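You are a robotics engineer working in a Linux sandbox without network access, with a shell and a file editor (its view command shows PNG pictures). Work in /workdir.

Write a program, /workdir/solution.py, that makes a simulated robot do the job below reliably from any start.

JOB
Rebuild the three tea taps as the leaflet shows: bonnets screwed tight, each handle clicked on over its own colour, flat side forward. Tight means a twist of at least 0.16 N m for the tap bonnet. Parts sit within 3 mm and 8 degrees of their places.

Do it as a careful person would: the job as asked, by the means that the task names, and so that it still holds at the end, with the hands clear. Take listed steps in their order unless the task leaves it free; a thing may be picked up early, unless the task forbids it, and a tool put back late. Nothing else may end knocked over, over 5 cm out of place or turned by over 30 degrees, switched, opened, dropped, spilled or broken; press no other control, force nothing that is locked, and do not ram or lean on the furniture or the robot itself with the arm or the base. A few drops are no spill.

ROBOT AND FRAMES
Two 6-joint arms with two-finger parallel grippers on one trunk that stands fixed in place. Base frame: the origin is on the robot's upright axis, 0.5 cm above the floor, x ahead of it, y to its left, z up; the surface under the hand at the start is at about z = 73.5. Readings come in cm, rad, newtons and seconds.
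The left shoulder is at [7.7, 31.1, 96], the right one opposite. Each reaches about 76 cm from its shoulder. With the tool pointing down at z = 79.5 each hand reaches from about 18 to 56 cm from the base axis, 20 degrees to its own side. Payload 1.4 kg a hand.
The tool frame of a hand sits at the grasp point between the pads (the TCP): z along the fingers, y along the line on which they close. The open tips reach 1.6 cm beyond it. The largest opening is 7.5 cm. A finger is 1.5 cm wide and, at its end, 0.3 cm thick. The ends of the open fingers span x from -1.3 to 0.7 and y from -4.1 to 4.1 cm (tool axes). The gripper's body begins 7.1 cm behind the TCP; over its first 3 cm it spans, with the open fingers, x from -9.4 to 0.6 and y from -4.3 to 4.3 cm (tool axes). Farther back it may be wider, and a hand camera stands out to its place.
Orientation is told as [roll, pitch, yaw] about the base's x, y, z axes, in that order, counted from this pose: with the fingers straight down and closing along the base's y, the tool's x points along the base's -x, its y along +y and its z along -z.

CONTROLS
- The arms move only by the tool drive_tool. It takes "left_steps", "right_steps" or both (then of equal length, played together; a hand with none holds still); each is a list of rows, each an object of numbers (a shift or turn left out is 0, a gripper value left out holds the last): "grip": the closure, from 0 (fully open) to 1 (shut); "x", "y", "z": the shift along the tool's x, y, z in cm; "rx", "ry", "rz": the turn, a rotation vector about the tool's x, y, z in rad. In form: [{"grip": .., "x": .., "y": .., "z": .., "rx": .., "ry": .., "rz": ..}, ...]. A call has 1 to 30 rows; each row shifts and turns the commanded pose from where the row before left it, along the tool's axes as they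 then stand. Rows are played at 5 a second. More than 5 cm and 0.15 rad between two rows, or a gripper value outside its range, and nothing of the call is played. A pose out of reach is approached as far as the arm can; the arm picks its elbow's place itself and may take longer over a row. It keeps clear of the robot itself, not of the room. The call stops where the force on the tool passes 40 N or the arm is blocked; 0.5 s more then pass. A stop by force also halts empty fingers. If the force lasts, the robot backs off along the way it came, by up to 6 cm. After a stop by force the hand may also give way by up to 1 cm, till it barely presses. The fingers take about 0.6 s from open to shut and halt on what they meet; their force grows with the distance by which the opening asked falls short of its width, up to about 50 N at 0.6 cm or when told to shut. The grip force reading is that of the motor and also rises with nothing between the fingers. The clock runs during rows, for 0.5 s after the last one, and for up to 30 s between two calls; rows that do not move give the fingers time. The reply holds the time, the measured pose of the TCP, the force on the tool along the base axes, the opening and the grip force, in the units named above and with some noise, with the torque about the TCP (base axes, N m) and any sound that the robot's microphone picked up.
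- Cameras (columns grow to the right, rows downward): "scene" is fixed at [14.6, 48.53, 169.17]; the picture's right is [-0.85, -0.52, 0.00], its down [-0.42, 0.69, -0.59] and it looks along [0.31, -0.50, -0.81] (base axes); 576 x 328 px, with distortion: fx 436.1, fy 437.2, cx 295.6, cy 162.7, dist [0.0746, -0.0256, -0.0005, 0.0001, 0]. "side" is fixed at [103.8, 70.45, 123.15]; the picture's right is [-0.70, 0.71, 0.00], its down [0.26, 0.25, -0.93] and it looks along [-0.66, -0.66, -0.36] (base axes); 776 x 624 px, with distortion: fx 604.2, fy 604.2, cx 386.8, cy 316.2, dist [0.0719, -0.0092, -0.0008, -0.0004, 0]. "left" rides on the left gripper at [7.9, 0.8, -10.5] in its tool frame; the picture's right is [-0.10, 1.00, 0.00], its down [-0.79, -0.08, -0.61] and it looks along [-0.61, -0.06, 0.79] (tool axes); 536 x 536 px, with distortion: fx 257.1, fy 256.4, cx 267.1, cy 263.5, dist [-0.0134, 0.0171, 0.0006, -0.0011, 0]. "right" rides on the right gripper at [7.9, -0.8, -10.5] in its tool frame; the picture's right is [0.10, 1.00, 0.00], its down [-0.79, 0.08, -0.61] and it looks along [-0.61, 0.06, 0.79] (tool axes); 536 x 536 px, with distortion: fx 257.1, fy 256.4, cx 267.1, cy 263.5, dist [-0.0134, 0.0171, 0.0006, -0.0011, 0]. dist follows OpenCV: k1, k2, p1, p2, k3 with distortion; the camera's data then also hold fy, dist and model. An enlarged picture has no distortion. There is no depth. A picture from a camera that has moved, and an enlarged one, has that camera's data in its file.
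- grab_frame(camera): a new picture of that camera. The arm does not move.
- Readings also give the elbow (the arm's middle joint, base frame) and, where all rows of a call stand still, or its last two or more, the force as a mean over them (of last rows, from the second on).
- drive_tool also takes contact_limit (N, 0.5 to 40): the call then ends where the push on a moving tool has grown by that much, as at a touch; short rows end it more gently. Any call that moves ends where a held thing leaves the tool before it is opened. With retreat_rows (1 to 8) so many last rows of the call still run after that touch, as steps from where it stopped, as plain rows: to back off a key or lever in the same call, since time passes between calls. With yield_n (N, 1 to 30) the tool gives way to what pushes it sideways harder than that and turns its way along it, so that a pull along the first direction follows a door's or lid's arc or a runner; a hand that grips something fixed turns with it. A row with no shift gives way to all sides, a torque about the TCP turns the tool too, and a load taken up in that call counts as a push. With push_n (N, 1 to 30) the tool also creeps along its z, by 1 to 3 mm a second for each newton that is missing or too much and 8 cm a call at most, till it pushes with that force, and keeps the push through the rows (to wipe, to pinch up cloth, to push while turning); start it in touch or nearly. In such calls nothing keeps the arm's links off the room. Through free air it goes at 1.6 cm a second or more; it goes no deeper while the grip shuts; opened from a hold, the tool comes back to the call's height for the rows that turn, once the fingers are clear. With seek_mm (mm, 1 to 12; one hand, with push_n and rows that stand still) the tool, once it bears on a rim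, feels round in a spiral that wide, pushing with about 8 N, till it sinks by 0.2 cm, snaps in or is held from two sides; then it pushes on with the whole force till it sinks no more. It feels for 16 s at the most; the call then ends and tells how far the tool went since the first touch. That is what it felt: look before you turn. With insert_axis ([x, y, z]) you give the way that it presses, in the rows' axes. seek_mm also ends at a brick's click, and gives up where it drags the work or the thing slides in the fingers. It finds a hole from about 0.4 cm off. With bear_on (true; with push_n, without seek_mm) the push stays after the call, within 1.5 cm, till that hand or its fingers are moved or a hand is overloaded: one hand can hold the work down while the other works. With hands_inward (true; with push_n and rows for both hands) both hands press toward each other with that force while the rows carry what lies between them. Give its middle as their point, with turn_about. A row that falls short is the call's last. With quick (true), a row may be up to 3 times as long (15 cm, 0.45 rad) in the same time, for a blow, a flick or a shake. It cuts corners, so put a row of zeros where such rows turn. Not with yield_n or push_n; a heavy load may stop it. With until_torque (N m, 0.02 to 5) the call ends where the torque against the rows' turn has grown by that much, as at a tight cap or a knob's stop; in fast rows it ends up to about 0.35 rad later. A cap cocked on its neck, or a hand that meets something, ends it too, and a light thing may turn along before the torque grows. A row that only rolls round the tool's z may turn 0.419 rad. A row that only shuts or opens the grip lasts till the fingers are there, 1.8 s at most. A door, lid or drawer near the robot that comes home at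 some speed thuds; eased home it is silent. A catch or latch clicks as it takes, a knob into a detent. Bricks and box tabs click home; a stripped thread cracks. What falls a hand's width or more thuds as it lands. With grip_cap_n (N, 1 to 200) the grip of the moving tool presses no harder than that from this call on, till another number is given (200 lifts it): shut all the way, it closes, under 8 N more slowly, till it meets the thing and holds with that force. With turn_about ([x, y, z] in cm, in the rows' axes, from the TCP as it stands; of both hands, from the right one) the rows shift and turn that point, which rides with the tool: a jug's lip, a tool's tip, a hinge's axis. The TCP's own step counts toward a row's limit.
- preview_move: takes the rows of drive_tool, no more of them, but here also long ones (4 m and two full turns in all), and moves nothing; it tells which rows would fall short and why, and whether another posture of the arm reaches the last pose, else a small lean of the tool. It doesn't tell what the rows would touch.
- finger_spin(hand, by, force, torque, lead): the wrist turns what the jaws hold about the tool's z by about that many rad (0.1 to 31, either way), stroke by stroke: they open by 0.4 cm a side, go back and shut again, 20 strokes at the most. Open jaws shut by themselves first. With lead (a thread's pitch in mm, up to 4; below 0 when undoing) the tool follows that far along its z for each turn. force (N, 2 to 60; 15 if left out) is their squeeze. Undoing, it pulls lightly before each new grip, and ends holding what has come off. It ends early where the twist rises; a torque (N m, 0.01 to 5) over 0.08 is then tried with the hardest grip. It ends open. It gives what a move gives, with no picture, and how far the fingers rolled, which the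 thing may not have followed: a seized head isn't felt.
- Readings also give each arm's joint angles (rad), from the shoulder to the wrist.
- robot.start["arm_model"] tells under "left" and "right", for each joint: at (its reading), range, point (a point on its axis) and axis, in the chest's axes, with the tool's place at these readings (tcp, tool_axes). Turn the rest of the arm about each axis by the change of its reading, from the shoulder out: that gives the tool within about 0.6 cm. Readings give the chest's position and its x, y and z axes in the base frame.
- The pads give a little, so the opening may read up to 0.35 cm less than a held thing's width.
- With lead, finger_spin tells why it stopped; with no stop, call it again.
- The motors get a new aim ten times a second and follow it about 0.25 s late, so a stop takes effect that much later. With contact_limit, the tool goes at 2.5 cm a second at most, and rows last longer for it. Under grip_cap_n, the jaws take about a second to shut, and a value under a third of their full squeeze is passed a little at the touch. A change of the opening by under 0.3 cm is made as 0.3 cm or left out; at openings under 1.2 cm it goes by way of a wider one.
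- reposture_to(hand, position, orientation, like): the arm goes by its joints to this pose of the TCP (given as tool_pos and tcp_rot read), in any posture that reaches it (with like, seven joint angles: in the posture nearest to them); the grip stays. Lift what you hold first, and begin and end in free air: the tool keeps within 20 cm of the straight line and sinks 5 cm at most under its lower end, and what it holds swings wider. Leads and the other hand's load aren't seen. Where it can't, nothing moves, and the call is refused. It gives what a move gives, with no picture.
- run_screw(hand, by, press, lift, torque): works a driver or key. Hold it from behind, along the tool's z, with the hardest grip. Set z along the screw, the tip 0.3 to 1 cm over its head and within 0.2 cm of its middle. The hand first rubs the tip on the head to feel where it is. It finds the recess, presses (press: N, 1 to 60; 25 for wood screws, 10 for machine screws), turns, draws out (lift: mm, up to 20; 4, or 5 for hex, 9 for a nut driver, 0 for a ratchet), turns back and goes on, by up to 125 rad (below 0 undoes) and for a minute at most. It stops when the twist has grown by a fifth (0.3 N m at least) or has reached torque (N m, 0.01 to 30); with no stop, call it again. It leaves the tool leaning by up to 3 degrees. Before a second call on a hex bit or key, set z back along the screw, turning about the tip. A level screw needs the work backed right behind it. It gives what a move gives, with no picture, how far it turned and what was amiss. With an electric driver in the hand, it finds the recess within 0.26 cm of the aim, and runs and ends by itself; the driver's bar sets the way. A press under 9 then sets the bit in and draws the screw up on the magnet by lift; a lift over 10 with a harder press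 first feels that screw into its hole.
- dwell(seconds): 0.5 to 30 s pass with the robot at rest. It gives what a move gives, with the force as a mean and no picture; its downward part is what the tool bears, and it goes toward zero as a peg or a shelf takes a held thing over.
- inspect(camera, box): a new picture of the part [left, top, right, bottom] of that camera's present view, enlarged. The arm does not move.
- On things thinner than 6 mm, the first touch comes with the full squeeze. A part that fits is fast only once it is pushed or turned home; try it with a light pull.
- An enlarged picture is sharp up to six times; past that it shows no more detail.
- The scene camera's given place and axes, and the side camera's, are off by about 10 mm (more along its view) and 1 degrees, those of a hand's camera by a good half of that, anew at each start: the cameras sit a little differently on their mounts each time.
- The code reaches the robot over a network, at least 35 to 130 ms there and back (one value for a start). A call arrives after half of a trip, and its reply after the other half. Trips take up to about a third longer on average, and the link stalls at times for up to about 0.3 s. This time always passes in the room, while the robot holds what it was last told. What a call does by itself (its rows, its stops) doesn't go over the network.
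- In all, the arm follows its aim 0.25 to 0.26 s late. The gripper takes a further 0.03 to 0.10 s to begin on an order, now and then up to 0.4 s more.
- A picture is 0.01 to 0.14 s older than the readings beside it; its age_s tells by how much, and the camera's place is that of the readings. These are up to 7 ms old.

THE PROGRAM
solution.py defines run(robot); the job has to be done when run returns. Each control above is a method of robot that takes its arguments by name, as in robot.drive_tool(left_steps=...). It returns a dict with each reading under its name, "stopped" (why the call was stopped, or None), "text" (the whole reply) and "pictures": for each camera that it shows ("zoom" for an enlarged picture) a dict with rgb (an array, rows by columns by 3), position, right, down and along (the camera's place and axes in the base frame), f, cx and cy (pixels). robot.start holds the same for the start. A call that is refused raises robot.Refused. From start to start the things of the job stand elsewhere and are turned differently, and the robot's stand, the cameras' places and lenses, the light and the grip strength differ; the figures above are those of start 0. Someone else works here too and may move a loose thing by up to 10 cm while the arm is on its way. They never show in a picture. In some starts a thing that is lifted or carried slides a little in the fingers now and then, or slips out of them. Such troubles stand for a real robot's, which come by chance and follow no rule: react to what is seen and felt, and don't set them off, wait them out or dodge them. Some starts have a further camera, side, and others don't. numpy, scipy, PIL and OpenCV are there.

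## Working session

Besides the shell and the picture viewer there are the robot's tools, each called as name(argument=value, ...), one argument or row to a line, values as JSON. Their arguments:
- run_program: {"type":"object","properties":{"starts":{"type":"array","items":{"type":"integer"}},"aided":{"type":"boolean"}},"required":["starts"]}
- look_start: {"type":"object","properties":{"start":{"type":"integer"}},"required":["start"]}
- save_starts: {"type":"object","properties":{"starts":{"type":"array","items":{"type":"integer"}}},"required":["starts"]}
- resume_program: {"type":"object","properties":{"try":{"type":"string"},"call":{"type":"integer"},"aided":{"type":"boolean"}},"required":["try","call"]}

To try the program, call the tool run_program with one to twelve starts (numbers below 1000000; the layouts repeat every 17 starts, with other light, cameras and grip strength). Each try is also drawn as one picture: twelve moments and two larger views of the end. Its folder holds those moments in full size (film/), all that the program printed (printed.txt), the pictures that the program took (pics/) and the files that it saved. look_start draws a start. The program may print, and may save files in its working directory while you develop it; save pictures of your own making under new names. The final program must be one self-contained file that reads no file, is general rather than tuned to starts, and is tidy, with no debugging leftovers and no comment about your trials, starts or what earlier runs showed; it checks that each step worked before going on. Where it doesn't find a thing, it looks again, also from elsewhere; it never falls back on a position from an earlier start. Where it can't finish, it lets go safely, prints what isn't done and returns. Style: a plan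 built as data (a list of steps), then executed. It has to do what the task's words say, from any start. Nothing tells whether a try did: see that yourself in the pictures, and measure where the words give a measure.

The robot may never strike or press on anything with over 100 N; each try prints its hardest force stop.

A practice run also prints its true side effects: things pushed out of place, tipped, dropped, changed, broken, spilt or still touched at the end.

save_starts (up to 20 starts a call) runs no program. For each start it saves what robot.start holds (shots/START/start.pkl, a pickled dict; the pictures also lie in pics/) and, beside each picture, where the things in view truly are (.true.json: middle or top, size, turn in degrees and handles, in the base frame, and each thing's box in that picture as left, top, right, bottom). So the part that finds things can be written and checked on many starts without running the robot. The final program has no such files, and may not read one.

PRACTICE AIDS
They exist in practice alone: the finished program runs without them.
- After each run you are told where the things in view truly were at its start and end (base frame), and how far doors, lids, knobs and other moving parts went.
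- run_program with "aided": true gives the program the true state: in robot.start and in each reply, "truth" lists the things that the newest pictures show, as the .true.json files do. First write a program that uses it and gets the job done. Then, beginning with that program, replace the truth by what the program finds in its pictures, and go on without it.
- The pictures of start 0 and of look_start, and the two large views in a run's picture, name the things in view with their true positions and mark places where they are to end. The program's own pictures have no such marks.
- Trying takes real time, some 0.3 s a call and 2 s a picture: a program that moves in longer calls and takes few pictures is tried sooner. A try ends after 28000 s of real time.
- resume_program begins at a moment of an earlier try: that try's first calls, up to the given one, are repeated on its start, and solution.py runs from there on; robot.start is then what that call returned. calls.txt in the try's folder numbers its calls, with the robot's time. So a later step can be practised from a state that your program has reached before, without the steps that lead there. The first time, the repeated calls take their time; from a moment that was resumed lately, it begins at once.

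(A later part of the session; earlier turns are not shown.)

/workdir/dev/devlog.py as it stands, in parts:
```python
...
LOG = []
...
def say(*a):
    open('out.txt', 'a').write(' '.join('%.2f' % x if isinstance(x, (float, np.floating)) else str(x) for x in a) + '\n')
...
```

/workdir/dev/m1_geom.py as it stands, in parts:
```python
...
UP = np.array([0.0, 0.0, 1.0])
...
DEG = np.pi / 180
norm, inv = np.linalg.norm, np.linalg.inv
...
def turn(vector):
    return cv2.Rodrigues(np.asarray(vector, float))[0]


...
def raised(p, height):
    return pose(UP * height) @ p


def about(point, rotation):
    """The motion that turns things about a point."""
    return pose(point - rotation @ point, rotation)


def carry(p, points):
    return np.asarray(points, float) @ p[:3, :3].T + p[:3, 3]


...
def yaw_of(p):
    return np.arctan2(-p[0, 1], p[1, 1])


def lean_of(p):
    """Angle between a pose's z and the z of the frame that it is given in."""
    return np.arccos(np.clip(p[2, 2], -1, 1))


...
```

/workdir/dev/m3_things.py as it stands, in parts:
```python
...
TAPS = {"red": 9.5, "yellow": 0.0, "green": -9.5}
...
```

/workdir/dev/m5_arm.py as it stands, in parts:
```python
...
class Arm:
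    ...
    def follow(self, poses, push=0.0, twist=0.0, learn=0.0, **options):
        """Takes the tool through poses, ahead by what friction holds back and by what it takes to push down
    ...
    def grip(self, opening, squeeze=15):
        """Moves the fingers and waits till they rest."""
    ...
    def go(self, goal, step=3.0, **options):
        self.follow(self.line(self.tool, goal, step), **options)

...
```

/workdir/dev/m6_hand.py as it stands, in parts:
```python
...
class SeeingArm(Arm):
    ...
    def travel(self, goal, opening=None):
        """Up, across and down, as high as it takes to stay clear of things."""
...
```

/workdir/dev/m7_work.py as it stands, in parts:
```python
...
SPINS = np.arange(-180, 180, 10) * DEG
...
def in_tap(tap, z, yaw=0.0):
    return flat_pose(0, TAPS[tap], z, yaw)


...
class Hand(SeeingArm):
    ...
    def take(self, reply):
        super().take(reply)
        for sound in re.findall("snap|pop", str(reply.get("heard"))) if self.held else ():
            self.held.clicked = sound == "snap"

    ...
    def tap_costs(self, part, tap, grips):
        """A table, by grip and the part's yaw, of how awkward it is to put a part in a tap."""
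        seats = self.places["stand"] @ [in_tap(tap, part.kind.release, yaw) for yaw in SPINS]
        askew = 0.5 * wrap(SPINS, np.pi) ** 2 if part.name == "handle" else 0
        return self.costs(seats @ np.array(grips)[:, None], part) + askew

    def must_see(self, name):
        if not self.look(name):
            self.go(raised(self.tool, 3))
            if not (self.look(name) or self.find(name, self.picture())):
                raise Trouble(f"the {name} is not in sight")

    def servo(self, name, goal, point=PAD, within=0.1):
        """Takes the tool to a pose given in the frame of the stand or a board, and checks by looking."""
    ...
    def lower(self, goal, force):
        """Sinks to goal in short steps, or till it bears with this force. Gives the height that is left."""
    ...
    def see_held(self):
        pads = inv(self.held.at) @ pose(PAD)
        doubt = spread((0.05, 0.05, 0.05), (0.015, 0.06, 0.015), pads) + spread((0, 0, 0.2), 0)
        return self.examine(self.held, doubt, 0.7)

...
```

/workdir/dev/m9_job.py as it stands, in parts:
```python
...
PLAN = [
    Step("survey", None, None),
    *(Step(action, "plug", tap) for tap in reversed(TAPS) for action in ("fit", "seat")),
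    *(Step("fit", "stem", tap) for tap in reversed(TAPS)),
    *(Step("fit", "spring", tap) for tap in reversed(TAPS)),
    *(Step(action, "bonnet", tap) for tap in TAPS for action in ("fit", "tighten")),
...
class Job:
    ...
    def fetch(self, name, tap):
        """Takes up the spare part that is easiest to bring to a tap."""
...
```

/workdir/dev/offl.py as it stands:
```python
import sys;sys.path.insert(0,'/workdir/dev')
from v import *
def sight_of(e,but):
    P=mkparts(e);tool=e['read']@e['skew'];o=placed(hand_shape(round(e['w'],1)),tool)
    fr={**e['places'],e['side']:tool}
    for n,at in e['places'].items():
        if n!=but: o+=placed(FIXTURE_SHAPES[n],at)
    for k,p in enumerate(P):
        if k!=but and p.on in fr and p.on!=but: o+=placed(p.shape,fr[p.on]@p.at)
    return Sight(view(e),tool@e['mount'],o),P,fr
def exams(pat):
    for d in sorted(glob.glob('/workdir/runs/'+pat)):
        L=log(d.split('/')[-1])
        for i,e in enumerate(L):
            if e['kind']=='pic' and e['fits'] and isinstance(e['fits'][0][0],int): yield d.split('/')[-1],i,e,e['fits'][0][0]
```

```bash
cd /workdir; python3 dev/brief.py '012*' | cut -c1-400; sed -n '/^STEP 1 /,/^STEP 2 /p' runs/012_start5/out.txt | cut -c1-200 | tail -n +8 | head -42
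```

```text
== 012_start2
0 survey None None:
10 fit plug green: FETCH right 2 [43. 60.] .58 e.60 e.38 e.36 e.37 w0.50 w0.54 w0.37 w0.24 w0.26 w0.27 w0.16 LOWERED plug green 0 0 .16 e.41 e.61 NOW [-.03 -9.51 8.87] 2.34 -39.12
51 fit plug yellow: FETCH left 0 [33. .] .54 e.62 e.39 e.42 e.42 LOWERED plug yellow 0 0 1.51 e.42 LOWERED plug yellow 0 0 1.08 TROUBLE 92 the plug does not go into the yellow tap END calls 99 cpu 16.70
== 012_start4
0 survey None None:
10 fit plug green: FETCH left 2 [33. -30.] .51 e.64 e.30 e.34 e.29 w0.64 w0.41 w0.53 w0.29 w0.45 w0.16 LOWERED plug green 0 0 .32 e.25 w0.53 w0.11 LOWERED plug green 0 0 .14 e.28 e.07 NOW False [. -9.5 8.88] .00 4.76
83 fit plug yellow: FETCH left 1 [23. -10.] .26 e.56 e.32 e.33 e.36 w0.60 w0.42 w0.54 w0.32 w0.40 w0.18 LOWERED plug yellow 0 0 .27 e.22 e.57 NOW [.01 .03 8.98] 3.12 -6.14
121 fit plug red: FETCH left 0 [13. .] .13 e.61 e.40 e.34 e.37 w0.63 w0.56 w0.59 w0.41 w0.49 w0.39 w0.29 w0.23 w0.29 w0.13 LOWERED plug red 0 0 .25 e.17 e.53 NOW [-.02 9.52 8.9 ] 2.03 -6.47 END calls 169 cpu 21.71
== 012_start5
0 survey None None:
11 fit plug green: FETCH left 2 [43. -20.] .65 e.68 e.43 e.39 e.42 w0.83 w0.54 w0.59 w0.61 w0.45 w0.35 w0.41 w0.56 w0.41 w0.32 w0.36 w0.55 LOWERED plug green 0 0 .43 e.42 w0.43 w0.44 w0.51 w0.67 w0.60 w0.47 w0.47 w0.62 w0.49 w0.38 w0.37 w0.49 LOWERED plug green 0 0 .42 TROUBLE 95 the plug does not go into the green tap END calls 102 cpu 12.51
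== 012_start6
0 survey None None:
10 fit plug green: FETCH right 2 [43. 40.] .73 e.58 e.47 e.57 e.51 w0.84 w0.52 w0.57 w0.23 w0.37 w0.07 LOWERED plug green 0 0 .16 e.53 e.50 NOW [-.02 -9.52 9. ] 1.94 13.42
53 fit plug yellow: FETCH left 1 [23. -30.] .44 e.65 e.33 e.33 e.38 w0.65 w0.12 LOWERED plug yellow 0 0 .15 e.34 e.10 NOW False [. . 8.8] .00 4.50
90 fit plug red: FETCH left 0 [13. -20.] .24 e.62 e.30 e.17 e.31 w0.49 w0.43 w0.41 w0.25 w0.33 w0.27 w0.16 LOWERED plug red 0 0 .28 e.24 e.51 NOW [. 9.47 8.96] 1.04 -8.99 END calls 135 cpu 21.34
   servo miss [-0.03  0.02 -0.01]
   closed 22 2.03 [ 0.04 -0.01 -0.02]
   look 23 drain board 0.60 437 shift [0.03 0.   0.02] [ 0.01 -0.03  0.06]
   examine 24 plug left 0.43 206 moved [0.   0.07 0.16] [ 0.26 -0.22 -0.05] TRUE [48.6, 20.9, 76.7] tilt 0 yaw -84.0 d [ 0.4  0.1 -1. ]
   look 27 stand 0.62 314 shift [ 0.8   0.35 -0.02] [-0.65  0.08 -0.37]
   examine 28 plug left 0.39 249 moved [-0.04 -0.02  0.01] [-0.35  0.04 -0.06] TRUE [48.6, -11.8, 88.2] tilt 1 yaw -116.0 d [ 0.6  0.6 -0.6]
   look 30 stand 0.63 376 shift [-0.02 -0.01 -0.08] [-0.09 -0.09 -0.08]
   servo miss [-0.06  0.01 -0.19]
   examine 31 plug left 0.42 252 moved [0.01 0.02 0.  ] [-0.06  0.17  0.02] TRUE [49.3, -11.4, 85.6] tilt 0 yaw -116.0 d [ 0.7  0.5 -0.5]
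      lower 33 0 [ 0.07 -0.02  1.39] [-0.6  1.2  1.8] 2.03
      lower 34 0 [ 0.05 -0.02  0.99] [ 1.4 -1.3  0.9] 2.03
      lower 35 0 [ 0.13 -0.08  0.85] [ 1.7 -2.  -0.2] 2.03
      lower 36 0 [ 0.12 -0.1   0.8 ] [-0.4  0.6  3.4] 2.03
      wig 37 0.83 [ 0.13 -0.09  0.84] 0.09 [ 1.8 -0.9 -0.3] 2.03
      wig 38 0.54 [0.04 0.17 0.53] 24.47 [-1.4  1.2  1. ] 2.03
      wig 39 0.59 [-0.04  0.07  0.59] 0.72 [-0.1 -1.3 -0.1] 2.03
      wig 40 0.61 [-0.12 -0.    0.61] -24.63 [-6.2  3.2  2.2] 2.03
      wig 41 0.45 [-0.08  0.11  0.45] -0.66 [-1.5  1.6  3.9] 2.00
      wig 42 0.35 [-0.06  0.19  0.35] 24.03 [-1.   0.3  0.5] 1.98
      wig 43 0.41 [-0.1   0.14  0.4 ] 0.79 [-2.9  2.6  2.8] 1.98
      wig 44 0.56 [-0.17  0.06  0.56] -23.97 [-3.9  1.9  3. ] 1.95
      wig 45 0.41 [-0.1   0.21  0.4 ] -0.78 [0.5 0.  2. ] 1.98
      wig 46 0.32 [-0.1   0.25  0.31] 24.24 [-3.   3.4  2.9] 1.92
      wig 47 0.36 [-0.14  0.17  0.35] 0.95 [-2.  1.  2.] 1.92
      wig 48 0.55 [-0.19  0.11  0.55] -24.02 [-0.1 -0.2  3. ] 1.92
   LOWERED plug green 0 0 0.43
   look 58 stand 0.63 398 shift [-0.01 -0.05  0.19] [-0.26  0.01 -0.02]
   servo miss [ 0.14 -0.25  1.08]
   look 65 stand 0.63 397 shift [-0.01 -0.02  0.02] [-0.04 -0.   -0.07]
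   servo miss [ 0.14 -0.26  1.08]
   look 72 stand 0.62 397 shift [-0.   -0.01  0.  ] [-0.07 -0.05  0.  ]
   servo miss [ 0.14 -0.26  1.07]
   examine 73 plug left 0.42 167 moved [-0.04  0.   -0.01] [-1.42 -1.57  0.09] TRUE [49.3, -11.4, 84.5] tilt 1 yaw -115.0 d [ 0.5  0.7 -0.4]
      lower 80 0 [-0.2   0.21  0.44] [ 3.8 -1.4 -1.5] 1.98
      wig 81 0.43 [-0.23  0.24  0.41] 0.14 [ 1.1 -0.5 -4.5] 1.98
      wig 82 0.44 [-0.25  0.27  0.43] 24.45 [ 1.8 -0.5 -2.1] 1.98
      wig 83 0.51 [-0.24  0.18  0.5 ] 0.96 [ 2.3 -1.4 -3.2] 1.98
      wig 84 0.67 [-0.21  0.19  0.67] -23.92 [-4.2  3.5 -0.2] 1.98
      wig 85 0.60 [-0.22  0.25  0.59] -0.56 [ 1.4 -0.4  1.3] 1.98
      wig 86 0.47 [-0.22  0.32  0.46] 24.27 [ 1.  -0.7 -0.4] 1.98
      wig 87 0.47 [-0.23  0.18  0.46] 1.06 [-2.9  3.3 -1. ] 1.98
      wig 88 0.62 [-0.28  0.12  0.62] -23.88 [-3.2  3.  -0.5] 1.98
```

```bash
cd /workdir && cat > /tmp/t2.py <<'EOF'
import sys;sys.path.insert(0,'/workdir/dev')
from offl import *
import re
for d in sorted(glob.glob('/workdir/runs/01[12]_*')):
    L=log(d.split('/')[-1]);T=open(d+'/out.txt').read().split('\n')
    for i,l in enumerate(T):
        if 'FETCH' in l: f=l.strip()
        if 'NOW' in l and 'plug' in T[i-1]:
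            j=int(T[i-1].split()[1]);k=max(m for m in range(j) if L[m]['kind']=='pic' and L[m]['zoom'])
            e=L[k];st=e['places']['stand'];idx=e['fits'][0][0];at=e['read']@e['skew']@e['parts'][idx][2]
            t=min([t for t in e['truth'] if 'plug' in t['name']],key=lambda t:norm(at[:3,3]-t['centre']))
            rel=inv(st)@at
            print(d[14:],f,'rel yaw %.0f tilt %s'%(t['yaw']-yaw_of(st)/DEG,t['tilt']),'w %.2f'%e['w'],rel[:3,3].round(2),'lean %.1f'%(lean_of(rel)/DEG),l.strip()[:34])
print(t)
EOF
OMP_NUM_THREADS=1 python3 /tmp/t2.py; sed -n '/^STEP 2 /,/^STEP 3 /p' runs/012_start6/out.txt | cut -c1-200 | tail -n 18;  sed -n '/^STEP 1 /,/^STEP 2 /p' runs/012_start4/out.txt | cut -c1-200 | tail -n 34
```

```text
011_start0 FETCH right 2 [38. 50.] 0.50 rel yaw -111 tilt 1 w 2.13 [ 0.01 -9.46  9.2 ] lean 0.3 NOW True [ 0.06 -9.51  9.14] 0.46 
011_start0 FETCH left 0 [ 28. -10.] 0.44 rel yaw -118 tilt 0 w 2.10 [ 0.1  -0.05  9.21] lean 0.5 NOW True [0.03 0.03 9.2 ] 0.35 -30
011_start0 FETCH left 1 [ 23. -20.] 0.23 rel yaw -97 tilt 0 w 2.03 [0.13 9.44 8.87] lean 0.2 NOW False [0.   9.5  8.85] 0.00 -1
011_start1 FETCH right 2 [33. 70.] 0.47 rel yaw -135 tilt 0 w 2.03 [ 0.02 -9.43  9.15] lean 0.4 NOW True [-0.02 -9.49  9.2 ] 0.39 
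011_start1 FETCH left 0 [33.  0.] 0.61 rel yaw -128 tilt 0 w 2.14 [-0.04 -0.05  9.22] lean 0.1 NOW True [-0.   -0.01  9.24] 0.48 
011_start1 FETCH left 1 [ 28. -10.] 0.33 rel yaw -108 tilt 0 w 2.11 [0.16 9.48 9.15] lean 0.4 NOW True [0.02 9.56 9.25] 0.47 -19
011_start12 FETCH left 1 [ 43. -30.] 0.55 rel yaw -111 tilt 1 w 2.09 [ 0.01 -9.41  9.24] lean 0.4 NOW True [ 0.07 -9.45  9.22] 0.72 
011_start12 FETCH left 0 [ 33. -20.] 0.34 rel yaw -120 tilt 0 w 2.04 [ 0.11 -0.07  9.18] lean 0.5 NOW True [0.01 0.06 9.27] 0.15 -29
011_start12 FETCH left 2 [ 23. -30.] 0.20 rel yaw -91 tilt 0 w 2.06 [0.09 9.47 9.19] lean 0.3 NOW True [0.   9.53 9.28] 0.19 0.0
011_start15 FETCH left 0 [43. 40.] 0.56 rel yaw -180 tilt 1 w 2.11 [-0.09 -9.53  9.23] lean 0.2 NOW True [-0.01 -9.53  9.23] 0.67 
011_start15 FETCH left 1 [28. 30.] 0.29 rel yaw -160 tilt 1 w 2.06 [ 0.13 -0.05  9.17] lean 0.5 NOW True [0.01 0.05 9.27] 0.61 -69
011_start15 FETCH left 2 [18. 20.] 0.14 rel yaw -140 tilt 0 w 2.02 [0.06 9.42 8.82] lean 0.1 NOW True [-0.1   9.57  7.95] 2.86 
011_start3 FETCH left 0 [33. 30.] 0.61 rel yaw -170 tilt 1 w 2.11 [ 0.01 -9.48  9.26] lean 0.3 NOW True [-0.01 -9.53  9.25] 0.60 
011_start3 FETCH left 1 [23.  0.] 0.28 rel yaw -130 tilt 0 w 2.13 [ 0.12 -0.03  9.14] lean 0.4 NOW True [0.01 0.08 9.25] 0.24 -40
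011_start3 FETCH left 2 [ 13. -10.] 0.12 rel yaw -99 tilt 1 w 2.11 [0.1  9.49 9.07] lean 0.3 NOW True [-0.04  9.51  9.23] 1.12 
011_start34 FETCH right 2 [38. 50.] 0.51 rel yaw -111 tilt 0 w 2.12 [ 0.02 -9.42  9.16] lean 0.3 NOW True [ 0.02 -9.47  9.18] 0.24 
011_start34 FETCH left 0 [ 28. -10.] 0.44 rel yaw -117 tilt 1 w 2.12 [ 0.05 -0.17  9.16] lean 0.5 NOW True [-0.03 -0.05  9.26] 0.50 
011_start34 FETCH left 1 [ 23. -20.] 0.23 rel yaw -96 tilt 0 w 2.04 [0.1  9.49 9.14] lean 0.4 NOW True [0.02 9.54 9.21] 0.45 -10
012_start2 FETCH right 2 [43. 60.] 0.58 rel yaw -137 tilt 2 w 2.02 [ 0.29 -9.46  8.78] lean 0.5 NOW True [-0.03 -9.51  8.87] 2.34 
012_start4 FETCH left 2 [ 33. -30.] 0.51 rel yaw -92 tilt 7 w 2.01 [ 0.08 -9.5   8.88] lean 2.1 NOW False [ 0.   -9.5   8.88] 0.00
012_start4 FETCH left 1 [ 23. -10.] 0.26 rel yaw -84 tilt 3 w 2.01 [ 0.19 -0.11  8.9 ] lean 2.0 NOW True [0.01 0.03 8.98] 3.12 -6.
012_start4 FETCH left 0 [13.  0.] 0.13 rel yaw -119 tilt 2 w 2.01 [0.21 9.49 8.87] lean 1.8 NOW True [-0.02  9.52  8.9 ] 2.03 
012_start6 FETCH right 2 [43. 40.] 0.73 rel yaw -76 tilt 2 w 2.11 [-0.11 -9.7   9.03] lean 1.6 NOW True [-0.02 -9.52  9.  ] 1.94 
012_start6 FETCH left 1 [ 23. -30.] 0.44 rel yaw -88 tilt 6 w 2.03 [-0.05 -0.06  8.76] lean 1.1 NOW False [0.  0.  8.8] 0.00 4.50
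012_start6 FETCH left 0 [ 13. -20.] 0.24 rel yaw -95 tilt 1 w 1.99 [0.18 9.5  8.84] lean 0.3 NOW True [0.   9.47 8.96] 1.04 -8.
{'name': 'rubber seat plug', 'centre': [48.1, 9.4, 84.5], 'size': [2.3, 2.3, 2.0], 'yaw': -93.0, 'tilt': 1, 'foot_top_z': [83.5, 85.5]}
   look 73 stand 0.64 622 shift [ 0.   -0.06  0.02] [-0.03 -0.1  -0.09]
   servo miss [ 0.03 -0.12  0.1 ]
   examine 74 plug left 0.38 215 moved [-0.01  0.    0.01] [-0.17  0.05  0.2 ] TRUE [48.5, 0.1, 85.6] tilt 1 yaw -107.0 d [-0.1 -1.   0.3]
      lower 75 0 [ 0.21 -0.06  1.27] [ 2.  -1.5  0.9] 2.05
      lower 76 0 [0.08 0.01 1.02] [-0.7  0.8  0.1] 2.05
      lower 77 0 [ 0.15 -0.04  0.83] [-0.9  0.8  0.6] 2.05
      lower 78 0 [ 0.11 -0.01  0.64] [-0.3 -0.4  0.2] 2.05
      lower 79 0 [ 0.13 -0.03  0.6 ] [-0.9  0.2  1.4] 2.03
      wig 80 0.65 [0.08 0.01 0.65] 0.15 [ 0.7 -1.2 -0.7] 2.05
      wig 81 0.12 [-0.06 -0.08  0.12] 24.95 [-0.6  0.2  0.3] 2.03
   LOWERED plug yellow 0 0 0.15
   look 83 stand 0.65 688 shift [-0.    0.06  0.04] [-0.81  0.66  0.12]
   examine 84 plug left 0.34 135 moved [0.04 0.   0.03] [-2.2  -4.92 -0.19] TRUE [48.6, -0.2, 84.4] tilt 6 yaw -86.0 d [-0.2 -0.9  0.3]
   look 87 stand 0.66 624 shift [0.   0.01 0.08] [-0.12 -0.1   0.01]
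   examine 88 plug stand 0.10 194 moved [-0.03  0.07  0.38] [-2.27 -1.83  0.  ] TRUE [48.6, 0.0, 82.5] tilt 0 yaw -88.0 d [-0.2 -0.9  2.7]
   NOW False [0.  0.  8.8] 0.00 4.50
   tint [ 0.48 -0.19 -0.29  0.21 -0.16 -0.05]
STEP 3 call 90 fit plug red attempt 0
   look 28 stand 0.57 406 shift [0.02 0.01 0.  ] [-0.05 -0.09 -0.15]
   servo miss [-0.05  0.01 -0.12]
   examine 29 plug left 0.29 235 moved [-0.02  0.02  0.01] [0.05 0.25 0.03] TRUE [52.1, -4.9, 85.9] tilt 1 yaw -104.0 d [-0.3 -1.4  1. ]
      lower 30 0 [ 0.01 -0.05  1.18] [ 1.4 -2.4  0.3] 2.05
      lower 31 0 [ 0.08 -0.15  0.87] [-0.9  1.6 -0.3] 2.05
      lower 32 0 [ 0.02 -0.1   0.57] [ 1.   0.1 -0.3] 2.05
      lower 33 0 [ 0.04 -0.12  0.57] [ 1.1 -0.8  3.7] 2.05
      wig 34 0.64 [ 0.06 -0.14  0.65] 0.03 [0.2 0.7 2.9] 2.05
      wig 35 0.41 [ 0.04 -0.18  0.42] 24.13 [ 0.2  1.2 -0.4] 2.01
      wig 36 0.53 [ 0.07 -0.19  0.55] 0.76 [-1.6  0.5 -0.4] 2.01
      wig 37 0.29 [ 0.1 -0.2  0.3] -24.55 [-2.7  1.7  1.2] 2.01
      wig 38 0.45 [ 0.15 -0.16  0.45] -0.86 [ 2.7 -1.5  1.3] 2.01
      wig 39 0.16 [ 0.02 -0.19  0.17] 24.16 [-1.5  2.   0.5] 2.01
   LOWERED plug green 0 0 0.32
   look 48 stand 0.58 433 shift [0.05 0.04 0.33] [ 0.01 -0.25 -0.06]
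   servo miss [0.04 0.12 1.02]
   look 55 stand 0.56 345 shift [-0.09 -0.01 -0.26] [0.15 0.2  0.14]
   servo miss [-0.34  0.11 -1.95]
   look 62 stand 0.57 399 shift [ 0.03 -0.01 -0.06] [-0.12  0.02 -0.02]
   servo miss [-0.03 -0.02 -0.31]
   examine 63 plug left 0.25 240 moved [ 0.01 -0.08 -0.05] [-4.48 -3.52 -0.24] TRUE [52.0, -4.8, 86.0] tilt 6 yaw -111.0 d [-0.2 -1.5  1. ]
      lower 70 0 [-0.01 -0.    0.78] [ 0.1 -1.1  0.3] 2.01
      lower 71 0 [ 0.05 -0.05  0.49] [ 0.2 -0.4  3.1] 2.01
      lower 72 0 [ 0.04 -0.06  0.45] [-0.9 -0.9  4.5] 2.01
      wig 73 0.53 [ 0.03 -0.06  0.53] -0.01 [-1.9  0.   1.6] 2.01
      wig 74 0.11 [-0.03 -0.11  0.12] 24.96 [ 0.7 -0.7 -0.3] 2.01
   LOWERED plug green 0 0 0.14
   look 76 stand 0.58 465 shift [-0.08 -0.   -0.08] [-1.45  1.58  0.18]
   examine 77 plug left 0.28 152 moved [0.01 0.07 0.11] [1.45 2.   0.2 ] TRUE [52.0, -4.9, 84.5] tilt 7 yaw -87.0 d [-0.3 -1.3  1. ]
   look 80 stand 0.58 370 shift [0.02 0.01 0.07] [-0.04 -0.04 -0.15]
   examine 81 plug stand 0.07 185 moved [-0.01 -0.03 -0.18] [0.38 0.13 0.  ] TRUE [52.0, -5.0, 82.5] tilt 0 yaw -88.0 d [-0.3 -1.3  2.8]
   NOW False [ 0.   -9.5   8.88] 0.00 4.76
   tint [ 0.55 -0.24 -0.31  0.46 -0.12 -0.33]
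STEP 2 call 83 fit plug yellow attempt 0
```

```bash
cd /workdir && cat > /tmp/t2.py <<'EOF'
import sys;sys.path.insert(0,'/workdir/dev')
from offl import *
import json
SY={}
for s in range(17):
    for f in glob.glob(f'/workdir/shots/{s}/pics/*.true.json'):
        J=json.load(open(f));J=J if isinstance(J,list) else J.get('things',J)
        for t in J:
            if 'roll' in t['name']: SY[s]=t['yaw']+90
print(SY)
for d in sorted(glob.glob('/workdir/runs/0[01]*_*')):
    if not os.path.exists(d+'/log.pkl') or int(d[14:17])<7: continue
    L=log(d.split('/')[-1]);s=int(d.split('start')[1])%17
    seen={}
    z0=None
    for i,e in enumerate(L):
        for t in e.get('truth') or []:
            if 'plug' in t['name']:
                z0=z0 or t['centre'][2]-2.2
                z=t['centre'][2]-1-z0
                if 6<z<9.45: 
                    k=round((t['centre'][1]-next(iter(seen),t['centre'][1]))/9.5);key=next(iter(seen),t['centre'][1])+9.5*k
                    v=seen.setdefault(key,[]);n=(round(z,1),int(t['yaw']-SY.get(s,0)),t['tilt'])
                    if not v or v[-1]!=n: v.append(n)
    for k,v in seen.items(): print(d[14:],'' if s in SY else '?',' '.join('%.1f/%d(%d)/%d'%(a,b,(b+22)%45-22,c) for a,b,c in v[:7]))
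EOF
OMP_NUM_THREADS=1 python3 /tmp/t2.py
```

```text
{0: -1.0, 2: -3.0, 3: 7.0, 5: 3.0, 6: 3.0, 7: 5.0, 8: 4.0, 9: 2.0, 12: 1.0, 13: -1.0, 14: 6.0, 15: 4.0, 16: 3.0}
009_start0  8.9/-108(-18)/0 7.0/-116(19)/0 7.0/-117(18)/0 7.0/-119(16)/0 7.0/-121(14)/0
010_start0  9.3/-108(-18)/0 9.2/-108(-18)/2 9.2/-108(-18)/1 9.2/-108(-18)/0 6.9/-108(-18)/0 7.0/-108(-18)/0
010_start17  9.2/-105(-15)/0 7.0/-121(14)/0 7.0/-120(15)/0 7.0/-127(8)/0
010_start34  8.9/-101(-11)/6 8.8/-101(-11)/3 8.8/-101(-11)/2 8.8/-101(-11)/0 8.6/-101(-11)/10 8.5/-100(-10)/11 8.5/-100(-10)/13
011_start0  9.2/-110(-20)/1 8.5/-109(-19)/8 8.1/-109(-19)/9 8.0/-109(-19)/8
011_start0  9.3/-120(15)/0 8.8/-119(16)/15 8.3/-122(13)/11 7.9/-123(12)/8 7.1/-123(12)/7 7.0/-123(12)/0 7.1/-112(-22)/1
011_start0  8.9/-99(-9)/0 7.0/-99(-9)/0 7.0/-100(-10)/0
011_start1 ? 9.2/-137(-2)/0 8.9/-137(-2)/16 8.3/-135(0)/13 7.9/-136(-1)/8 7.8/-134(1)/5
011_start1 ? 9.2/-137(-2)/0 8.7/-134(1)/21 7.8/-138(-3)/8 7.5/-137(-2)/6 7.4/-136(-1)/0 7.4/-136(-1)/2 7.3/-136(-1)/1
011_start1 ? 9.2/-117(18)/0 8.9/-117(18)/12 8.8/-117(18)/12 8.8/-116(19)/12 8.7/-117(18)/12
011_start12  9.3/-110(-20)/1 9.2/-110(-20)/1 8.9/-110(-20)/9 8.7/-111(-21)/13 8.7/-111(-21)/14 8.6/-112(-22)/10
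011_start12  9.3/-119(16)/0 8.7/-119(16)/15 8.4/-120(15)/3 8.3/-119(16)/7 8.0/-119(16)/6
011_start12  9.3/-90(0)/0 8.9/-90(0)/12 8.5/-91(-1)/12 8.2/-90(0)/8
011_start15  9.2/-180(0)/1 8.3/-182(-2)/10 7.8/-179(1)/6 7.7/-178(2)/5 7.6/-178(2)/5 7.5/-176(4)/0 7.5/-176(4)/1
011_start15  9.3/-160(20)/1 8.8/-158(22)/14 8.3/-159(21)/12 7.8/-161(19)/8 7.8/-162(18)/8
011_start15  9.0/-141(-6)/0 7.0/-141(-6)/0 7.0/-140(-5)/0
011_start3  9.2/-170(10)/1 8.8/-171(9)/15 8.3/-169(11)/12 8.0/-169(11)/9 7.7/-169(11)/7
011_start3  9.2/-130(5)/0 8.9/-130(5)/10 8.8/-130(5)/10 8.5/-129(6)/4 8.5/-130(5)/6
011_start3  9.2/-100(-10)/1 8.9/-101(-11)/16 8.8/-102(-12)/18 8.2/-102(-12)/11
011_start34  9.2/-110(-20)/0 8.8/-109(-19)/20 8.2/-109(-19)/10 7.8/-108(-18)/8 7.8/-109(-19)/8
011_start34  9.2/-119(16)/1 9.2/-119(16)/0 8.7/-118(17)/11 8.3/-117(18)/12 7.9/-118(17)/9 7.7/-118(17)/8
011_start34  9.2/-99(-9)/0 8.8/-100(-10)/21 8.1/-99(-9)/11 7.8/-99(-9)/8
012_start2  8.9/-136(-1)/2
012_start4 ? 9.2/-111(-21)/3 9.0/-87(3)/7 7.0/-88(2)/0
012_start4 ? 9.0/-79(11)/3
012_start4 ? 9.0/-114(21)/2
012_start5  9.0/-118(17)/1
012_start6  9.0/-76(14)/2
012_start6  8.8/-89(1)/5 8.9/-89(1)/6 7.0/-91(-1)/0
012_start6  9.0/-96(-6)/1
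```

```bash
cd /workdir && cat > /tmp/t3.py <<'EOF'
import sys;sys.path.insert(0,'/workdir/dev')
from offl import *
for d in sys.argv[1:]:
    L=log(d);z0=None;last=None;print(d);on=False;n=0
    for i,e in enumerate(L):
        for t in e.get('truth') or (e.get('r',{}).get('truth')) or []:
            if 'plug' in t['name']:
                z0=z0 or t['centre'][2]-2.2
                z=t['centre'][2]-1-z0
                if 6<z<10.5:
                    on=True
                    c=(round(z,1),t['centre'][:2],t['yaw'],t['tilt'])
                    if c!=last: print('   T',i,c);last=c
        if on and e['kind']=='move': print(i,(e['read']@e['skew'])[:3,3].round(2)-[0,0,z0],e['r'][e['side']+'_ft_force'],e['r'][e['side']+'_grip_width'],end=' | ')
        if last and last[0]<7.2: break
EOF
OMP_NUM_THREADS=1 python3 /tmp/t3.py 010_start17 010_start0 | cut -c1-2500; sed -n '/call 398/,/^STEP 6/p' runs/011_start0/out.txt | grep lower;  sed -n '/call 417/,/^STEP 6/p' runs/011_start15/out.txt | grep lower
```

```text
010_start17
   T 28 (10.0, [50.0, -3.9], -106.0, 0)
28 [49.95 -3.25 12.32] [0.7, -1.2, 0.6] 2.12 |    T 29 (9.9, [49.8, -3.7], -106.0, 1)
29 [49.66 -3.16 12.32] [1.3, -1.7, -0.7] 2.11 |    T 30 (10.1, [50.1, -3.9], -106.0, 0)
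30 [49.99 -3.26 12.48] [-1.2, 0.9, -1.1] 2.11 |    T 31 (10.0, [50.0, -3.9], -106.0, 0)
31 [49.9  -3.19 12.36] [2.7, -1.9, -1.0] 2.11 |    T 32 (10.0, [50.0, -3.8], -106.0, 1)
32 [49.92 -3.16 12.38] [-2.1, 2.1, -1.2] 2.11 |    T 33 (10.2, [50.2, -4.0], -106.0, 0)
33 [50.12 -3.29 12.52] [-2.7, 1.7, -0.3] 2.11 |    T 34 (10.1, [50.1, -3.9], -106.0, 0)
34 [49.95 -3.2  12.46] [-1.3, 0.9, 0.0] 2.11 |    T 36 (10.1, [50.2, -3.7], -106.0, 0)
36 [50.11 -3.   12.51] [3.1, -2.2, 0.4] 2.11 | 37 [50.12 -2.99 12.51] [2.3, -1.7, 0.3] 2.11 | 39 [50.14 -2.96 12.48] [0.1, 0.1, -0.6] 2.11 |    T 40 (10.1, [50.2, -3.6], -106.0, 0)
40 [50.15 -2.91 12.49] [1.1, -1.3, -0.5] 2.11 |    T 43 (9.8, [50.1, -3.6], -106.0, 0)
43 [50.07 -2.84 12.19] [2.0, -1.9, 0.3] 2.11 |    T 44 (9.3, [50.2, -3.6], -106.0, 0)
44 [50.13 -2.88 11.59] [-1.3, 1.3, -0.1] 2.11 |    T 45 (9.2, [50.3, -3.6], -106.0, 0)
45 [50.19 -2.91 11.58] [1.3, -1.2, 3.5] 2.11 | 46 [50.15 -2.92 11.54] [1.5, -1.0, 5.7] 2.11 | 47 [50.14 -2.9  11.47] [-0.6, 0.0, 5.2] 2.11 | 50 [50.1  -2.89 11.56] [-1.4, 1.0, -0.6] 3.91 | 51 [50.1  -2.89 11.56] [-1.4, 1.1, -0.3] 3.91 | 52 [50.05 -2.83 15.43] [-0.6, 0.8, -0.4] 3.91 | 55 [50.95 19.83 10.25] [-0.5, 1.1, 1.3] 2.41 | 57 [50.62 19.96  6.95] [0.1, 0.6, 0.3] 2.41 | 60 [50.4  19.9   4.81] [0.6, 0.6, 0.5] 2.41 | 61 [50.44 19.92  4.37] [-1.5, -0.2, -0.3] 2.41 | 62 [50.65 19.83  4.53] [1.7, 0.3, 0.8] 2.41 | 63 [50.62 19.85  4.51] [1.0, -1.2, -0.5] 2.41 | 65 [50.55 19.83  4.47] [1.7, 0.4, -0.5] 2.41 | 67 [50.5  19.88  4.44] [-0.2, 0.1, 0.5] 0.71 | 68 [50.48 19.84  4.43] [-1.1, 0.7, 0.3] 0.71 | 71 [50.45 19.92  6.84] [0.2, 0.7, -1.4] 0.71 | 73 [49.86 -2.9  17.83] [-2.7, 2.0, -0.4] 0.71 |    T 76 (7.0, [50.3, -3.7], -122.0, 0)
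76 [50.09 -3.14 14.84] [0.2, 0.6, 0.0] 0.71 | 010_start0
   T 31 (10.2, [50.0, -3.7], -109.0, 0)
31 [49.86 -3.17 12.62] [3.7, -2.3, -0.2] 2.11 |    T 32 (10.1, [49.8, -3.6], -109.0, 0)
32 [49.79 -2.9  12.52] [-2.9, 2.0, -1.8] 2.11 |    T 33 (10.4, [50.2, -3.7], -109.0, 0)
33 [50.09 -3.11 12.89] [1.0, -0.8, -0.3] 2.11 |    T 34 (10.3, [50.1, -3.7], -109.0, 0)
34 [50.   -3.01 12.7 ] [-1.0, 0.8, 0.4] 2.11 | 35 [49.89 -3.13 12.69] [-1.5, 0.5, 0.1] 2.11 | 37 [50.05 -3.07 12.72] [1.5, -1.0, 0.9] 2.11 |    T 38 (10.1, [49.9, -3.6], -109.0, 0)
38 [49.85 -2.91 12.52] [1.3, -1.9, 0.4] 2.11 |    T 39 (10.1, [49.9, -3.7], -109.0, 0)
39 [49.82 -3.02 12.5 ] [-0.8, -0.2, -0.9] 2.11 |    T 40 (10.4, [50.1, -3.8], -109.0, 0)
40 [50.07 -3.11 12.78] [-1.9, 2.1, -0.3] 2.11 |    T 41 (10.1, [50.1, -3.8], -109.0, 0)
41 [50.01 -3.16 12.58] [1.3, -1.2, -0.7] 2.11 |    T 42 (10.1, [50.0, -3.8], -109.0, 0)
42 [49.99 -3.07 12.51] [-2.6, 1.3, -0.4] 2.11 |    T 43 (10.2, [50.0, -3.7], -109.0, 0)
43 [49.91 -3.01 12.65] [-2.6, 1.6, -0.8] 2.11 |    T 45 (10.3, [50.2, -3.6], -109.0, 0)
45 [50.17 -2.95 12.74] [-2.0, 1.0, 0.3] 2.11 |    T 46 (10.4, [50.2, -3.7], -109.0, 0)
46 [50.18 -2.99 12.82] [1.7, -1.7, 1.3] 2.11 |    T 47 (9.8, [50.0, -3.5], -109.0, 0)
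47 [49.93 -2.92 12.26] [-2.0, 1.5, 0.0] 2.11 |    T 48 (10.1, [50.0, -3.5], -109.0, 0)
48 [50.   -2.81 12.56] [-2.0, 0.7, -1.6] 2.11 |    T 49 (10.2, [50.2, -3.6], -109.0, 0)
49 [50.13 -2.96 12.61] [1.4, -0.2, -0.6] 2.11 |    T 51 (10.0, [50.1, -3.5], -109.0, 0)
51 [50.08 -2.82 12.5 ] [2.4, -2.8, 1.4] 2.11 |    T 52 (10.2, [50.1, -3.5], -109.0, 0)
52 [50.   -2.85 12.58] [-2.9, 1.7, -1.4] 2.11 |    T 53 (10.2, [50.2, -3.6], -109.0, 0)
53 [50.18 -2.9  12.66] [1.6, -1.5, 1.1] 2.11 |    T 54 (10.2, [50.2, -3.5], -109.0, 0)
54 [50.05 -2.9  12.63] [1.0, -0.7, 0.0] 2.11 |    T 57 (9.8, [50.1, -3.5], -109.0, 0)
57 [50.07 -2.87 12.23] [0.9, -0.6, 0.2] 2.11 |    T 58 (9.5, [50.1, -3.5], -109.0, 0)
58 [50.03 -2.85 11.89] [-1.8, 0.7, 0.0] 2.11 |    T 59 (9.3, [50.2, -3.6], -109.0, 0)
59 [50.07 -2.93 11.72] [-1.1, -0.8, 0.8] 2.11 | 60 [50.17 -2.95 11.63] [-3.5, 3.0, 0.4] 2.11 | 61 [50.13 -2.96 11.62] [-2.4, 1.3, 3.4] 2.11 | 62 [50.12 -2.94 11.59] [-1.8, 1.5, 4.0] 2.11 | 65 [49.83 -2.95 11.45] [1.1, -1.1, 0.4] 3.9 | 66 [49.88 -2.89 11.44] [0.3, 1.5, -0.4] 3.9 | 67 [49.81 -2.81 15.11] [-1.6, 0.0, -0.7] 3.9 | 70 [50.94 19.87 10.27] [0.7, 0.0, 0.8] 2.42 | 72 [50.61 19.89  6.82] [0.0, 0.3, 1.5] 2.42 | 75 [50.63 19.76  4.63] [-0.1, 0.7, 1.3] 2.42 | 76 [50.63 19.9   4.54] [1.0, 0.4, 0.4] 2.42 | 77 [50.65 19.83  4.53] [-0.5, -0.5, 0.9] 2.42 | 79 [50.69 19.93  4.56] [1.2, 0.2, -0.2] 1.22 | 80 [50.68 19.9   4.54] [-0.8, -0.2, 0.0] 0.69 | 81 [50.68 19.9   4.54] [-0.9, 0.2, 0.4] 0.69 | 84 [50.6  19.91  6.83] [0.1, 0.2, -1.8] 0.69 | 86 [50.05 -3.06 17.92] [-1.5, 2.4, -0.3] 0.69 |    T 89 (9.2, [50.3, -3.7], -109.0, 2)
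89 [50.26 -3.08 15.08] [1.4, -1.3, 1.0] 0.69 | 90 [50.18 -3.17 14.87] [0.3, 0.0, 5.9] 0.69 | 91 [50.28 -3.01 14.87] [1.9, -1.2, 3.9] 0.69 | 92 [50.19 -3.15 14.85] [0.2, 0.3, 7.4] 0.69 | 93 [50.21 -3.12 14.83] [-1.2, 0.2, 4.0] 0.69 | 94 [50.16 -3.19 14.85] [0.1, -0.2, 4.5] 0.69 | 95 [50.19 -3.15 14.84] [0.3, -0.4, 3.8] 0.69 | 96 [50.15 -3.19 14.83] [0.7, -0.2, 5.4] 0.69 | 98 [50.24 -3.06 14.81] [-2.6, 2.9, 3.2] 0.69 | 99 [50.17 -3.19 14.82] [-1.7, 3.1, 3.5] 0.69 | 100 [50.17 -3.2  14.83] [-2.2, 1.2, 2.9] 0.69 | 101 [50.17 -3.2  14.82] [-1.7, 1.6, 4.0] 0.69 | 102 [50.19 -3.18 14.8 ] [-2.2, 2.7, 3.3] 0.69 | 103 [50.15 -3.21 14.79] [-1.8, 2.2, 5.1] 0.69 | 104 [50.23 -3.09 14.8 ] [-1.2, 1.3, 4.4] 0.69 |    T 105 (9.2, [50.3, -3.7], -109.0, 1)
105 [50.16 -3.19 14.81] [-1.2, -0.1, 6.5] 0.69 | 107 [50.19 -3.14 14.77] [-2.4, 0.8, 5.1] 0.69 | 108 [50.24 -3.1  14.78] [-2.0, 0.6, 5.4] 0.69 | 109 [50.12 -3.26 14.79] [0.0, -0.3, 7.7] 0.69 |    T 110 (9.2, [50.3, -3.7], -109.0, 0)
110 [50.24 -3.04 14.73] [-2.3, 1.6, 6.6] 0.69 | 111 [50.13 -3.17 14.7 ] [-3.0, 2.6, 7.3] 0.69 | 112 [50.2  -3.09 14.71] [-2.6, 2.3, 6.1] 0.69 | 113 [50.17 -3.18 14.71] [-1.9, 1.7, 6.9] 0.69 | 114 [50.17 -3.11 14.7 ] [-1.2, 1.2, 7.1] 0.69 | 116 [50.18 -3.1  14.7 ] [-1.9, 1.5, 6.5] 0.69 | 117 [50.18 -3.1  14.7 ] [-0.9, 0.4, 6.2] 0.69 | 118 [50.22 -3.07 14.72] [-0.3, -0.2, 6.8] 0.69 | 119 [50.11 -3.2  14.71] [-1.0, 1.6, 6.2] 0.69 | 120 [50.22 -3.06 14.71] [-1.1, 0.4, 7.8] 0.69 | 121 [50.19 -3.11 14.7 ] [-0.9, 0.6, 7.4] 0.69 | 122 [50.22 -3.07 14.7 ] [-3.2, 1.0, 7.7] 0.69 | 123 [50.21 -3.09 14.7 ] [-3.3, 1.9, 6.8] 0.69 | 126 [50.23 -3.07 14.69] [-4.1, 1.7, 5.6] 0.69 | 127 [50.2  -3.06 14.66] [-2.8, 1.1, 8.0] 0.69 |    T 128 (8.8, [50.3, -3.7], -109.0, 0)
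128 [50.16 -3.05 14.32] [-1.9, 0.5, 9.9] 0.69 | 129 [50.23 -3.07 14.34] [-3.3, 3.2, 6.0] 0.69 | 130 [50.18 -3.11 14.3 ] [-5.0, 2.6, 6.9] 0.69 |    T 131 (8.7, [50.3, -3.7], -109.0, 0)
131 [50.18 -3.06 14.11] [-0.6, 0.9, 9.6] 0.69 | 132 [50.23 -3.1  14.14] [-5.6, 2.8, 6.7] 0.69 | 133 [50.19 -3.07 14.13] [-2.1, 0.6, 8.7] 0.69 |    T 134 (8.4, [50.3, -3.7], -109.0, 0)
134 [50.17 -3.02 13.85] [-2.0, 1.2, 9.4] 0.69 | 135 [50.23 -3.09 13.93] [-1.6, 0.7, 6.6] 0.69 | 136 [50.23 -3.06 13.81] [-3.4, 2.0, 6.9] 0.69 | 137 [50.22 -3.13 13.87] [-2.7, 2.4, 7.6] 0.69 |    T 138 (8.3, [50.3, -3.7], -109.0, 0)
138 [50.2  -3.09 13.77] [-2.6, 1.2, 7.9] 0.69 | 139 [50.27 -3.06 13.78] [-4.1, 3.4, 8.2] 0.69 |    T 140 (8.1, [50.3, -3.7], -109.0, 0)
140 [50.2  -3.06 13.63] [-0.4, -0.4, 8.6] 0.69 | 141 [50.22 -3.09 13.64] [-4.0, 3.0, 5.5] 0.69 | 142 [50.18 -3.11 13.61] [-4.2, 2.0, 7.3] 0.69 |    T 143 (7.9, [50.3, -3.7], -109.0, 0)
143 [50.2  -3.05 13.34] [-2.8, 0.8, 8.3] 0.69 | 144 [50.15 -3.19 13.39] [-2.3, 1.7, 8.6] 0.69 | 145 [50.25 -3.05 13.37] [-3.8, 4.5, 7.9] 0.69 |    T 146 (7.7, [50.3, -3.7], -109.0, 0)
146 [50.17 -3.1  13.14] [-2.6, 1.9, 9.7] 0.69 |    T 147 (7.6, [50.3, -3.7], -109.0, 0)
147 [50.27 -3.06 13.09] [-3.2, 2.4, 8.9] 0.69 | 148 [50.24 -3.06 13.04] [-1.5, 0.5, 9.2] 0.69 |    T 149 (7.5, [50.3, -3.7], -109.0, 0)
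149 [50.16 -3.1  12.92] [-1.6, 1.2, 8.6] 0.69 | 150 [50.27 -3.05 12.99] [-2.2, 1.7, 6.3] 0.69 | 151 [50.24 -3.06 12.91] [-3.8, 1.6, 9.4] 0.69 |    T 152 (7.0, [50.3, -3.7], -109.0, 0)
152 [50.22 -3.04 12.42] [-4.7, 2.8, 10.3] 0.69 | 
      lower 422 0 [-0.02  0.04  0.43] [ 0.3 -0.2  0.9] 2.03
      lower 423 0 [ 0.03 -0.01  0.1 ] [-1.2  0.   0.1] 2.03
      lower 424 0 [ 0.13 -0.06  0.09] [ 3.2 -1.5  1.5] 2.03
      lower 425 1.50 [ 0.1  -0.06  0.03] [0.9 0.7 1.3] 2.03
      lower 438 0 [-0.09  0.07  0.92] [-0.3 -0.4 -0.2] 2.02
      lower 439 0 [ 0.26 -0.1   0.7 ] [1.8 0.2 0.7] 2.02
      lower 440 0 [ 0.03 -0.02  0.29] [-1.   0.6  1.2] 2.02
      lower 441 0 [ 0.13 -0.06 -0.03] [-0.9 -0.4  0.2] 2.02
```

```bash
cd /workdir && cat > dev/x4.py <<'EOF'
PLAN[:] = [s for s in PLAN if s.action == 'survey' or (s.action == 'fit' and s.part == 'plug')]
ATTEMPTS = 1
def dev_scene(job): pass
def tr(self, spot):
    T = [t for t in LOG[-1]['r'].get('truth') or [] if 'plug' in t['name']]
    t = min(T, key=lambda t: norm(spot - t['centre']))
    return t['centre'], t['yaw'], t['tilt']
_fit = Job.fit
def fit(self, name, tap):
    for p in self.parts[:3]: p.kind = p.kind._replace(squeeze={'green': 4, 'yellow': 10, 'red': 25}[tap])
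    hand = self.fetch(name, tap); part = hand.held; kind = part.kind
    yaw = SPINS[hand.tap_costs(part, tap, [inv(part.at)]).argmin()] - 22 * DEG
    goal = lambda z, a=0: in_tap(tap, z, yaw + a) @ inv(part.at)
    hand.travel(hand.places["stand"] @ goal(kind.clear + 3))
    hand.must_see("stand"); hand.see_held()
    hand.servo("stand", goal(kind.clear + 0.45), part.at[:3, 3])
    hand.see_held()
    left = hand.lower(hand.places["stand"] @ goal(8.9), 1)
    spot = carry(hand.places['stand'], (0, TAPS[tap], 9))
    say('P lowered', left, hand.opening, *tr(hand, spot))
    part.on, part.tap = 'stand', tap; at = part.at; part.at = in_tap(tap, 7)
    hand.grip(2.9, kind.squeeze); say('P open', *tr(hand, spot))
    z0 = tr(hand, spot)[0][2]
    hand.take(self.robot.dwell(seconds=15)); say('P wait', *tr(hand, spot))
    first = hand.tool
    for k in range(1, 13):
        if tr(hand, spot)[0][2] < z0 - 0.6: break
        hand.grip(1.2, kind.squeeze)
        if hand.opening < 1.6: break
        hand.follow([about(spot, turn(UP * (k + s) * 4 * DEG)) @ first for s in (-.5, 0)], push=0.5); a = tr(hand, spot); w = hand.opening
        hand.grip(2.9, kind.squeeze); hand.take(self.robot.dwell(seconds=1.5))
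        say('P', k, w, *a, '->', *tr(hand, spot))
    hand.grip(3.5); hand.go(raised(hand.tool, 3.5), step=0.7)
Job.fit = fit
EOF
python3 dev/build.py x4.py
```

```text
(no output)
```

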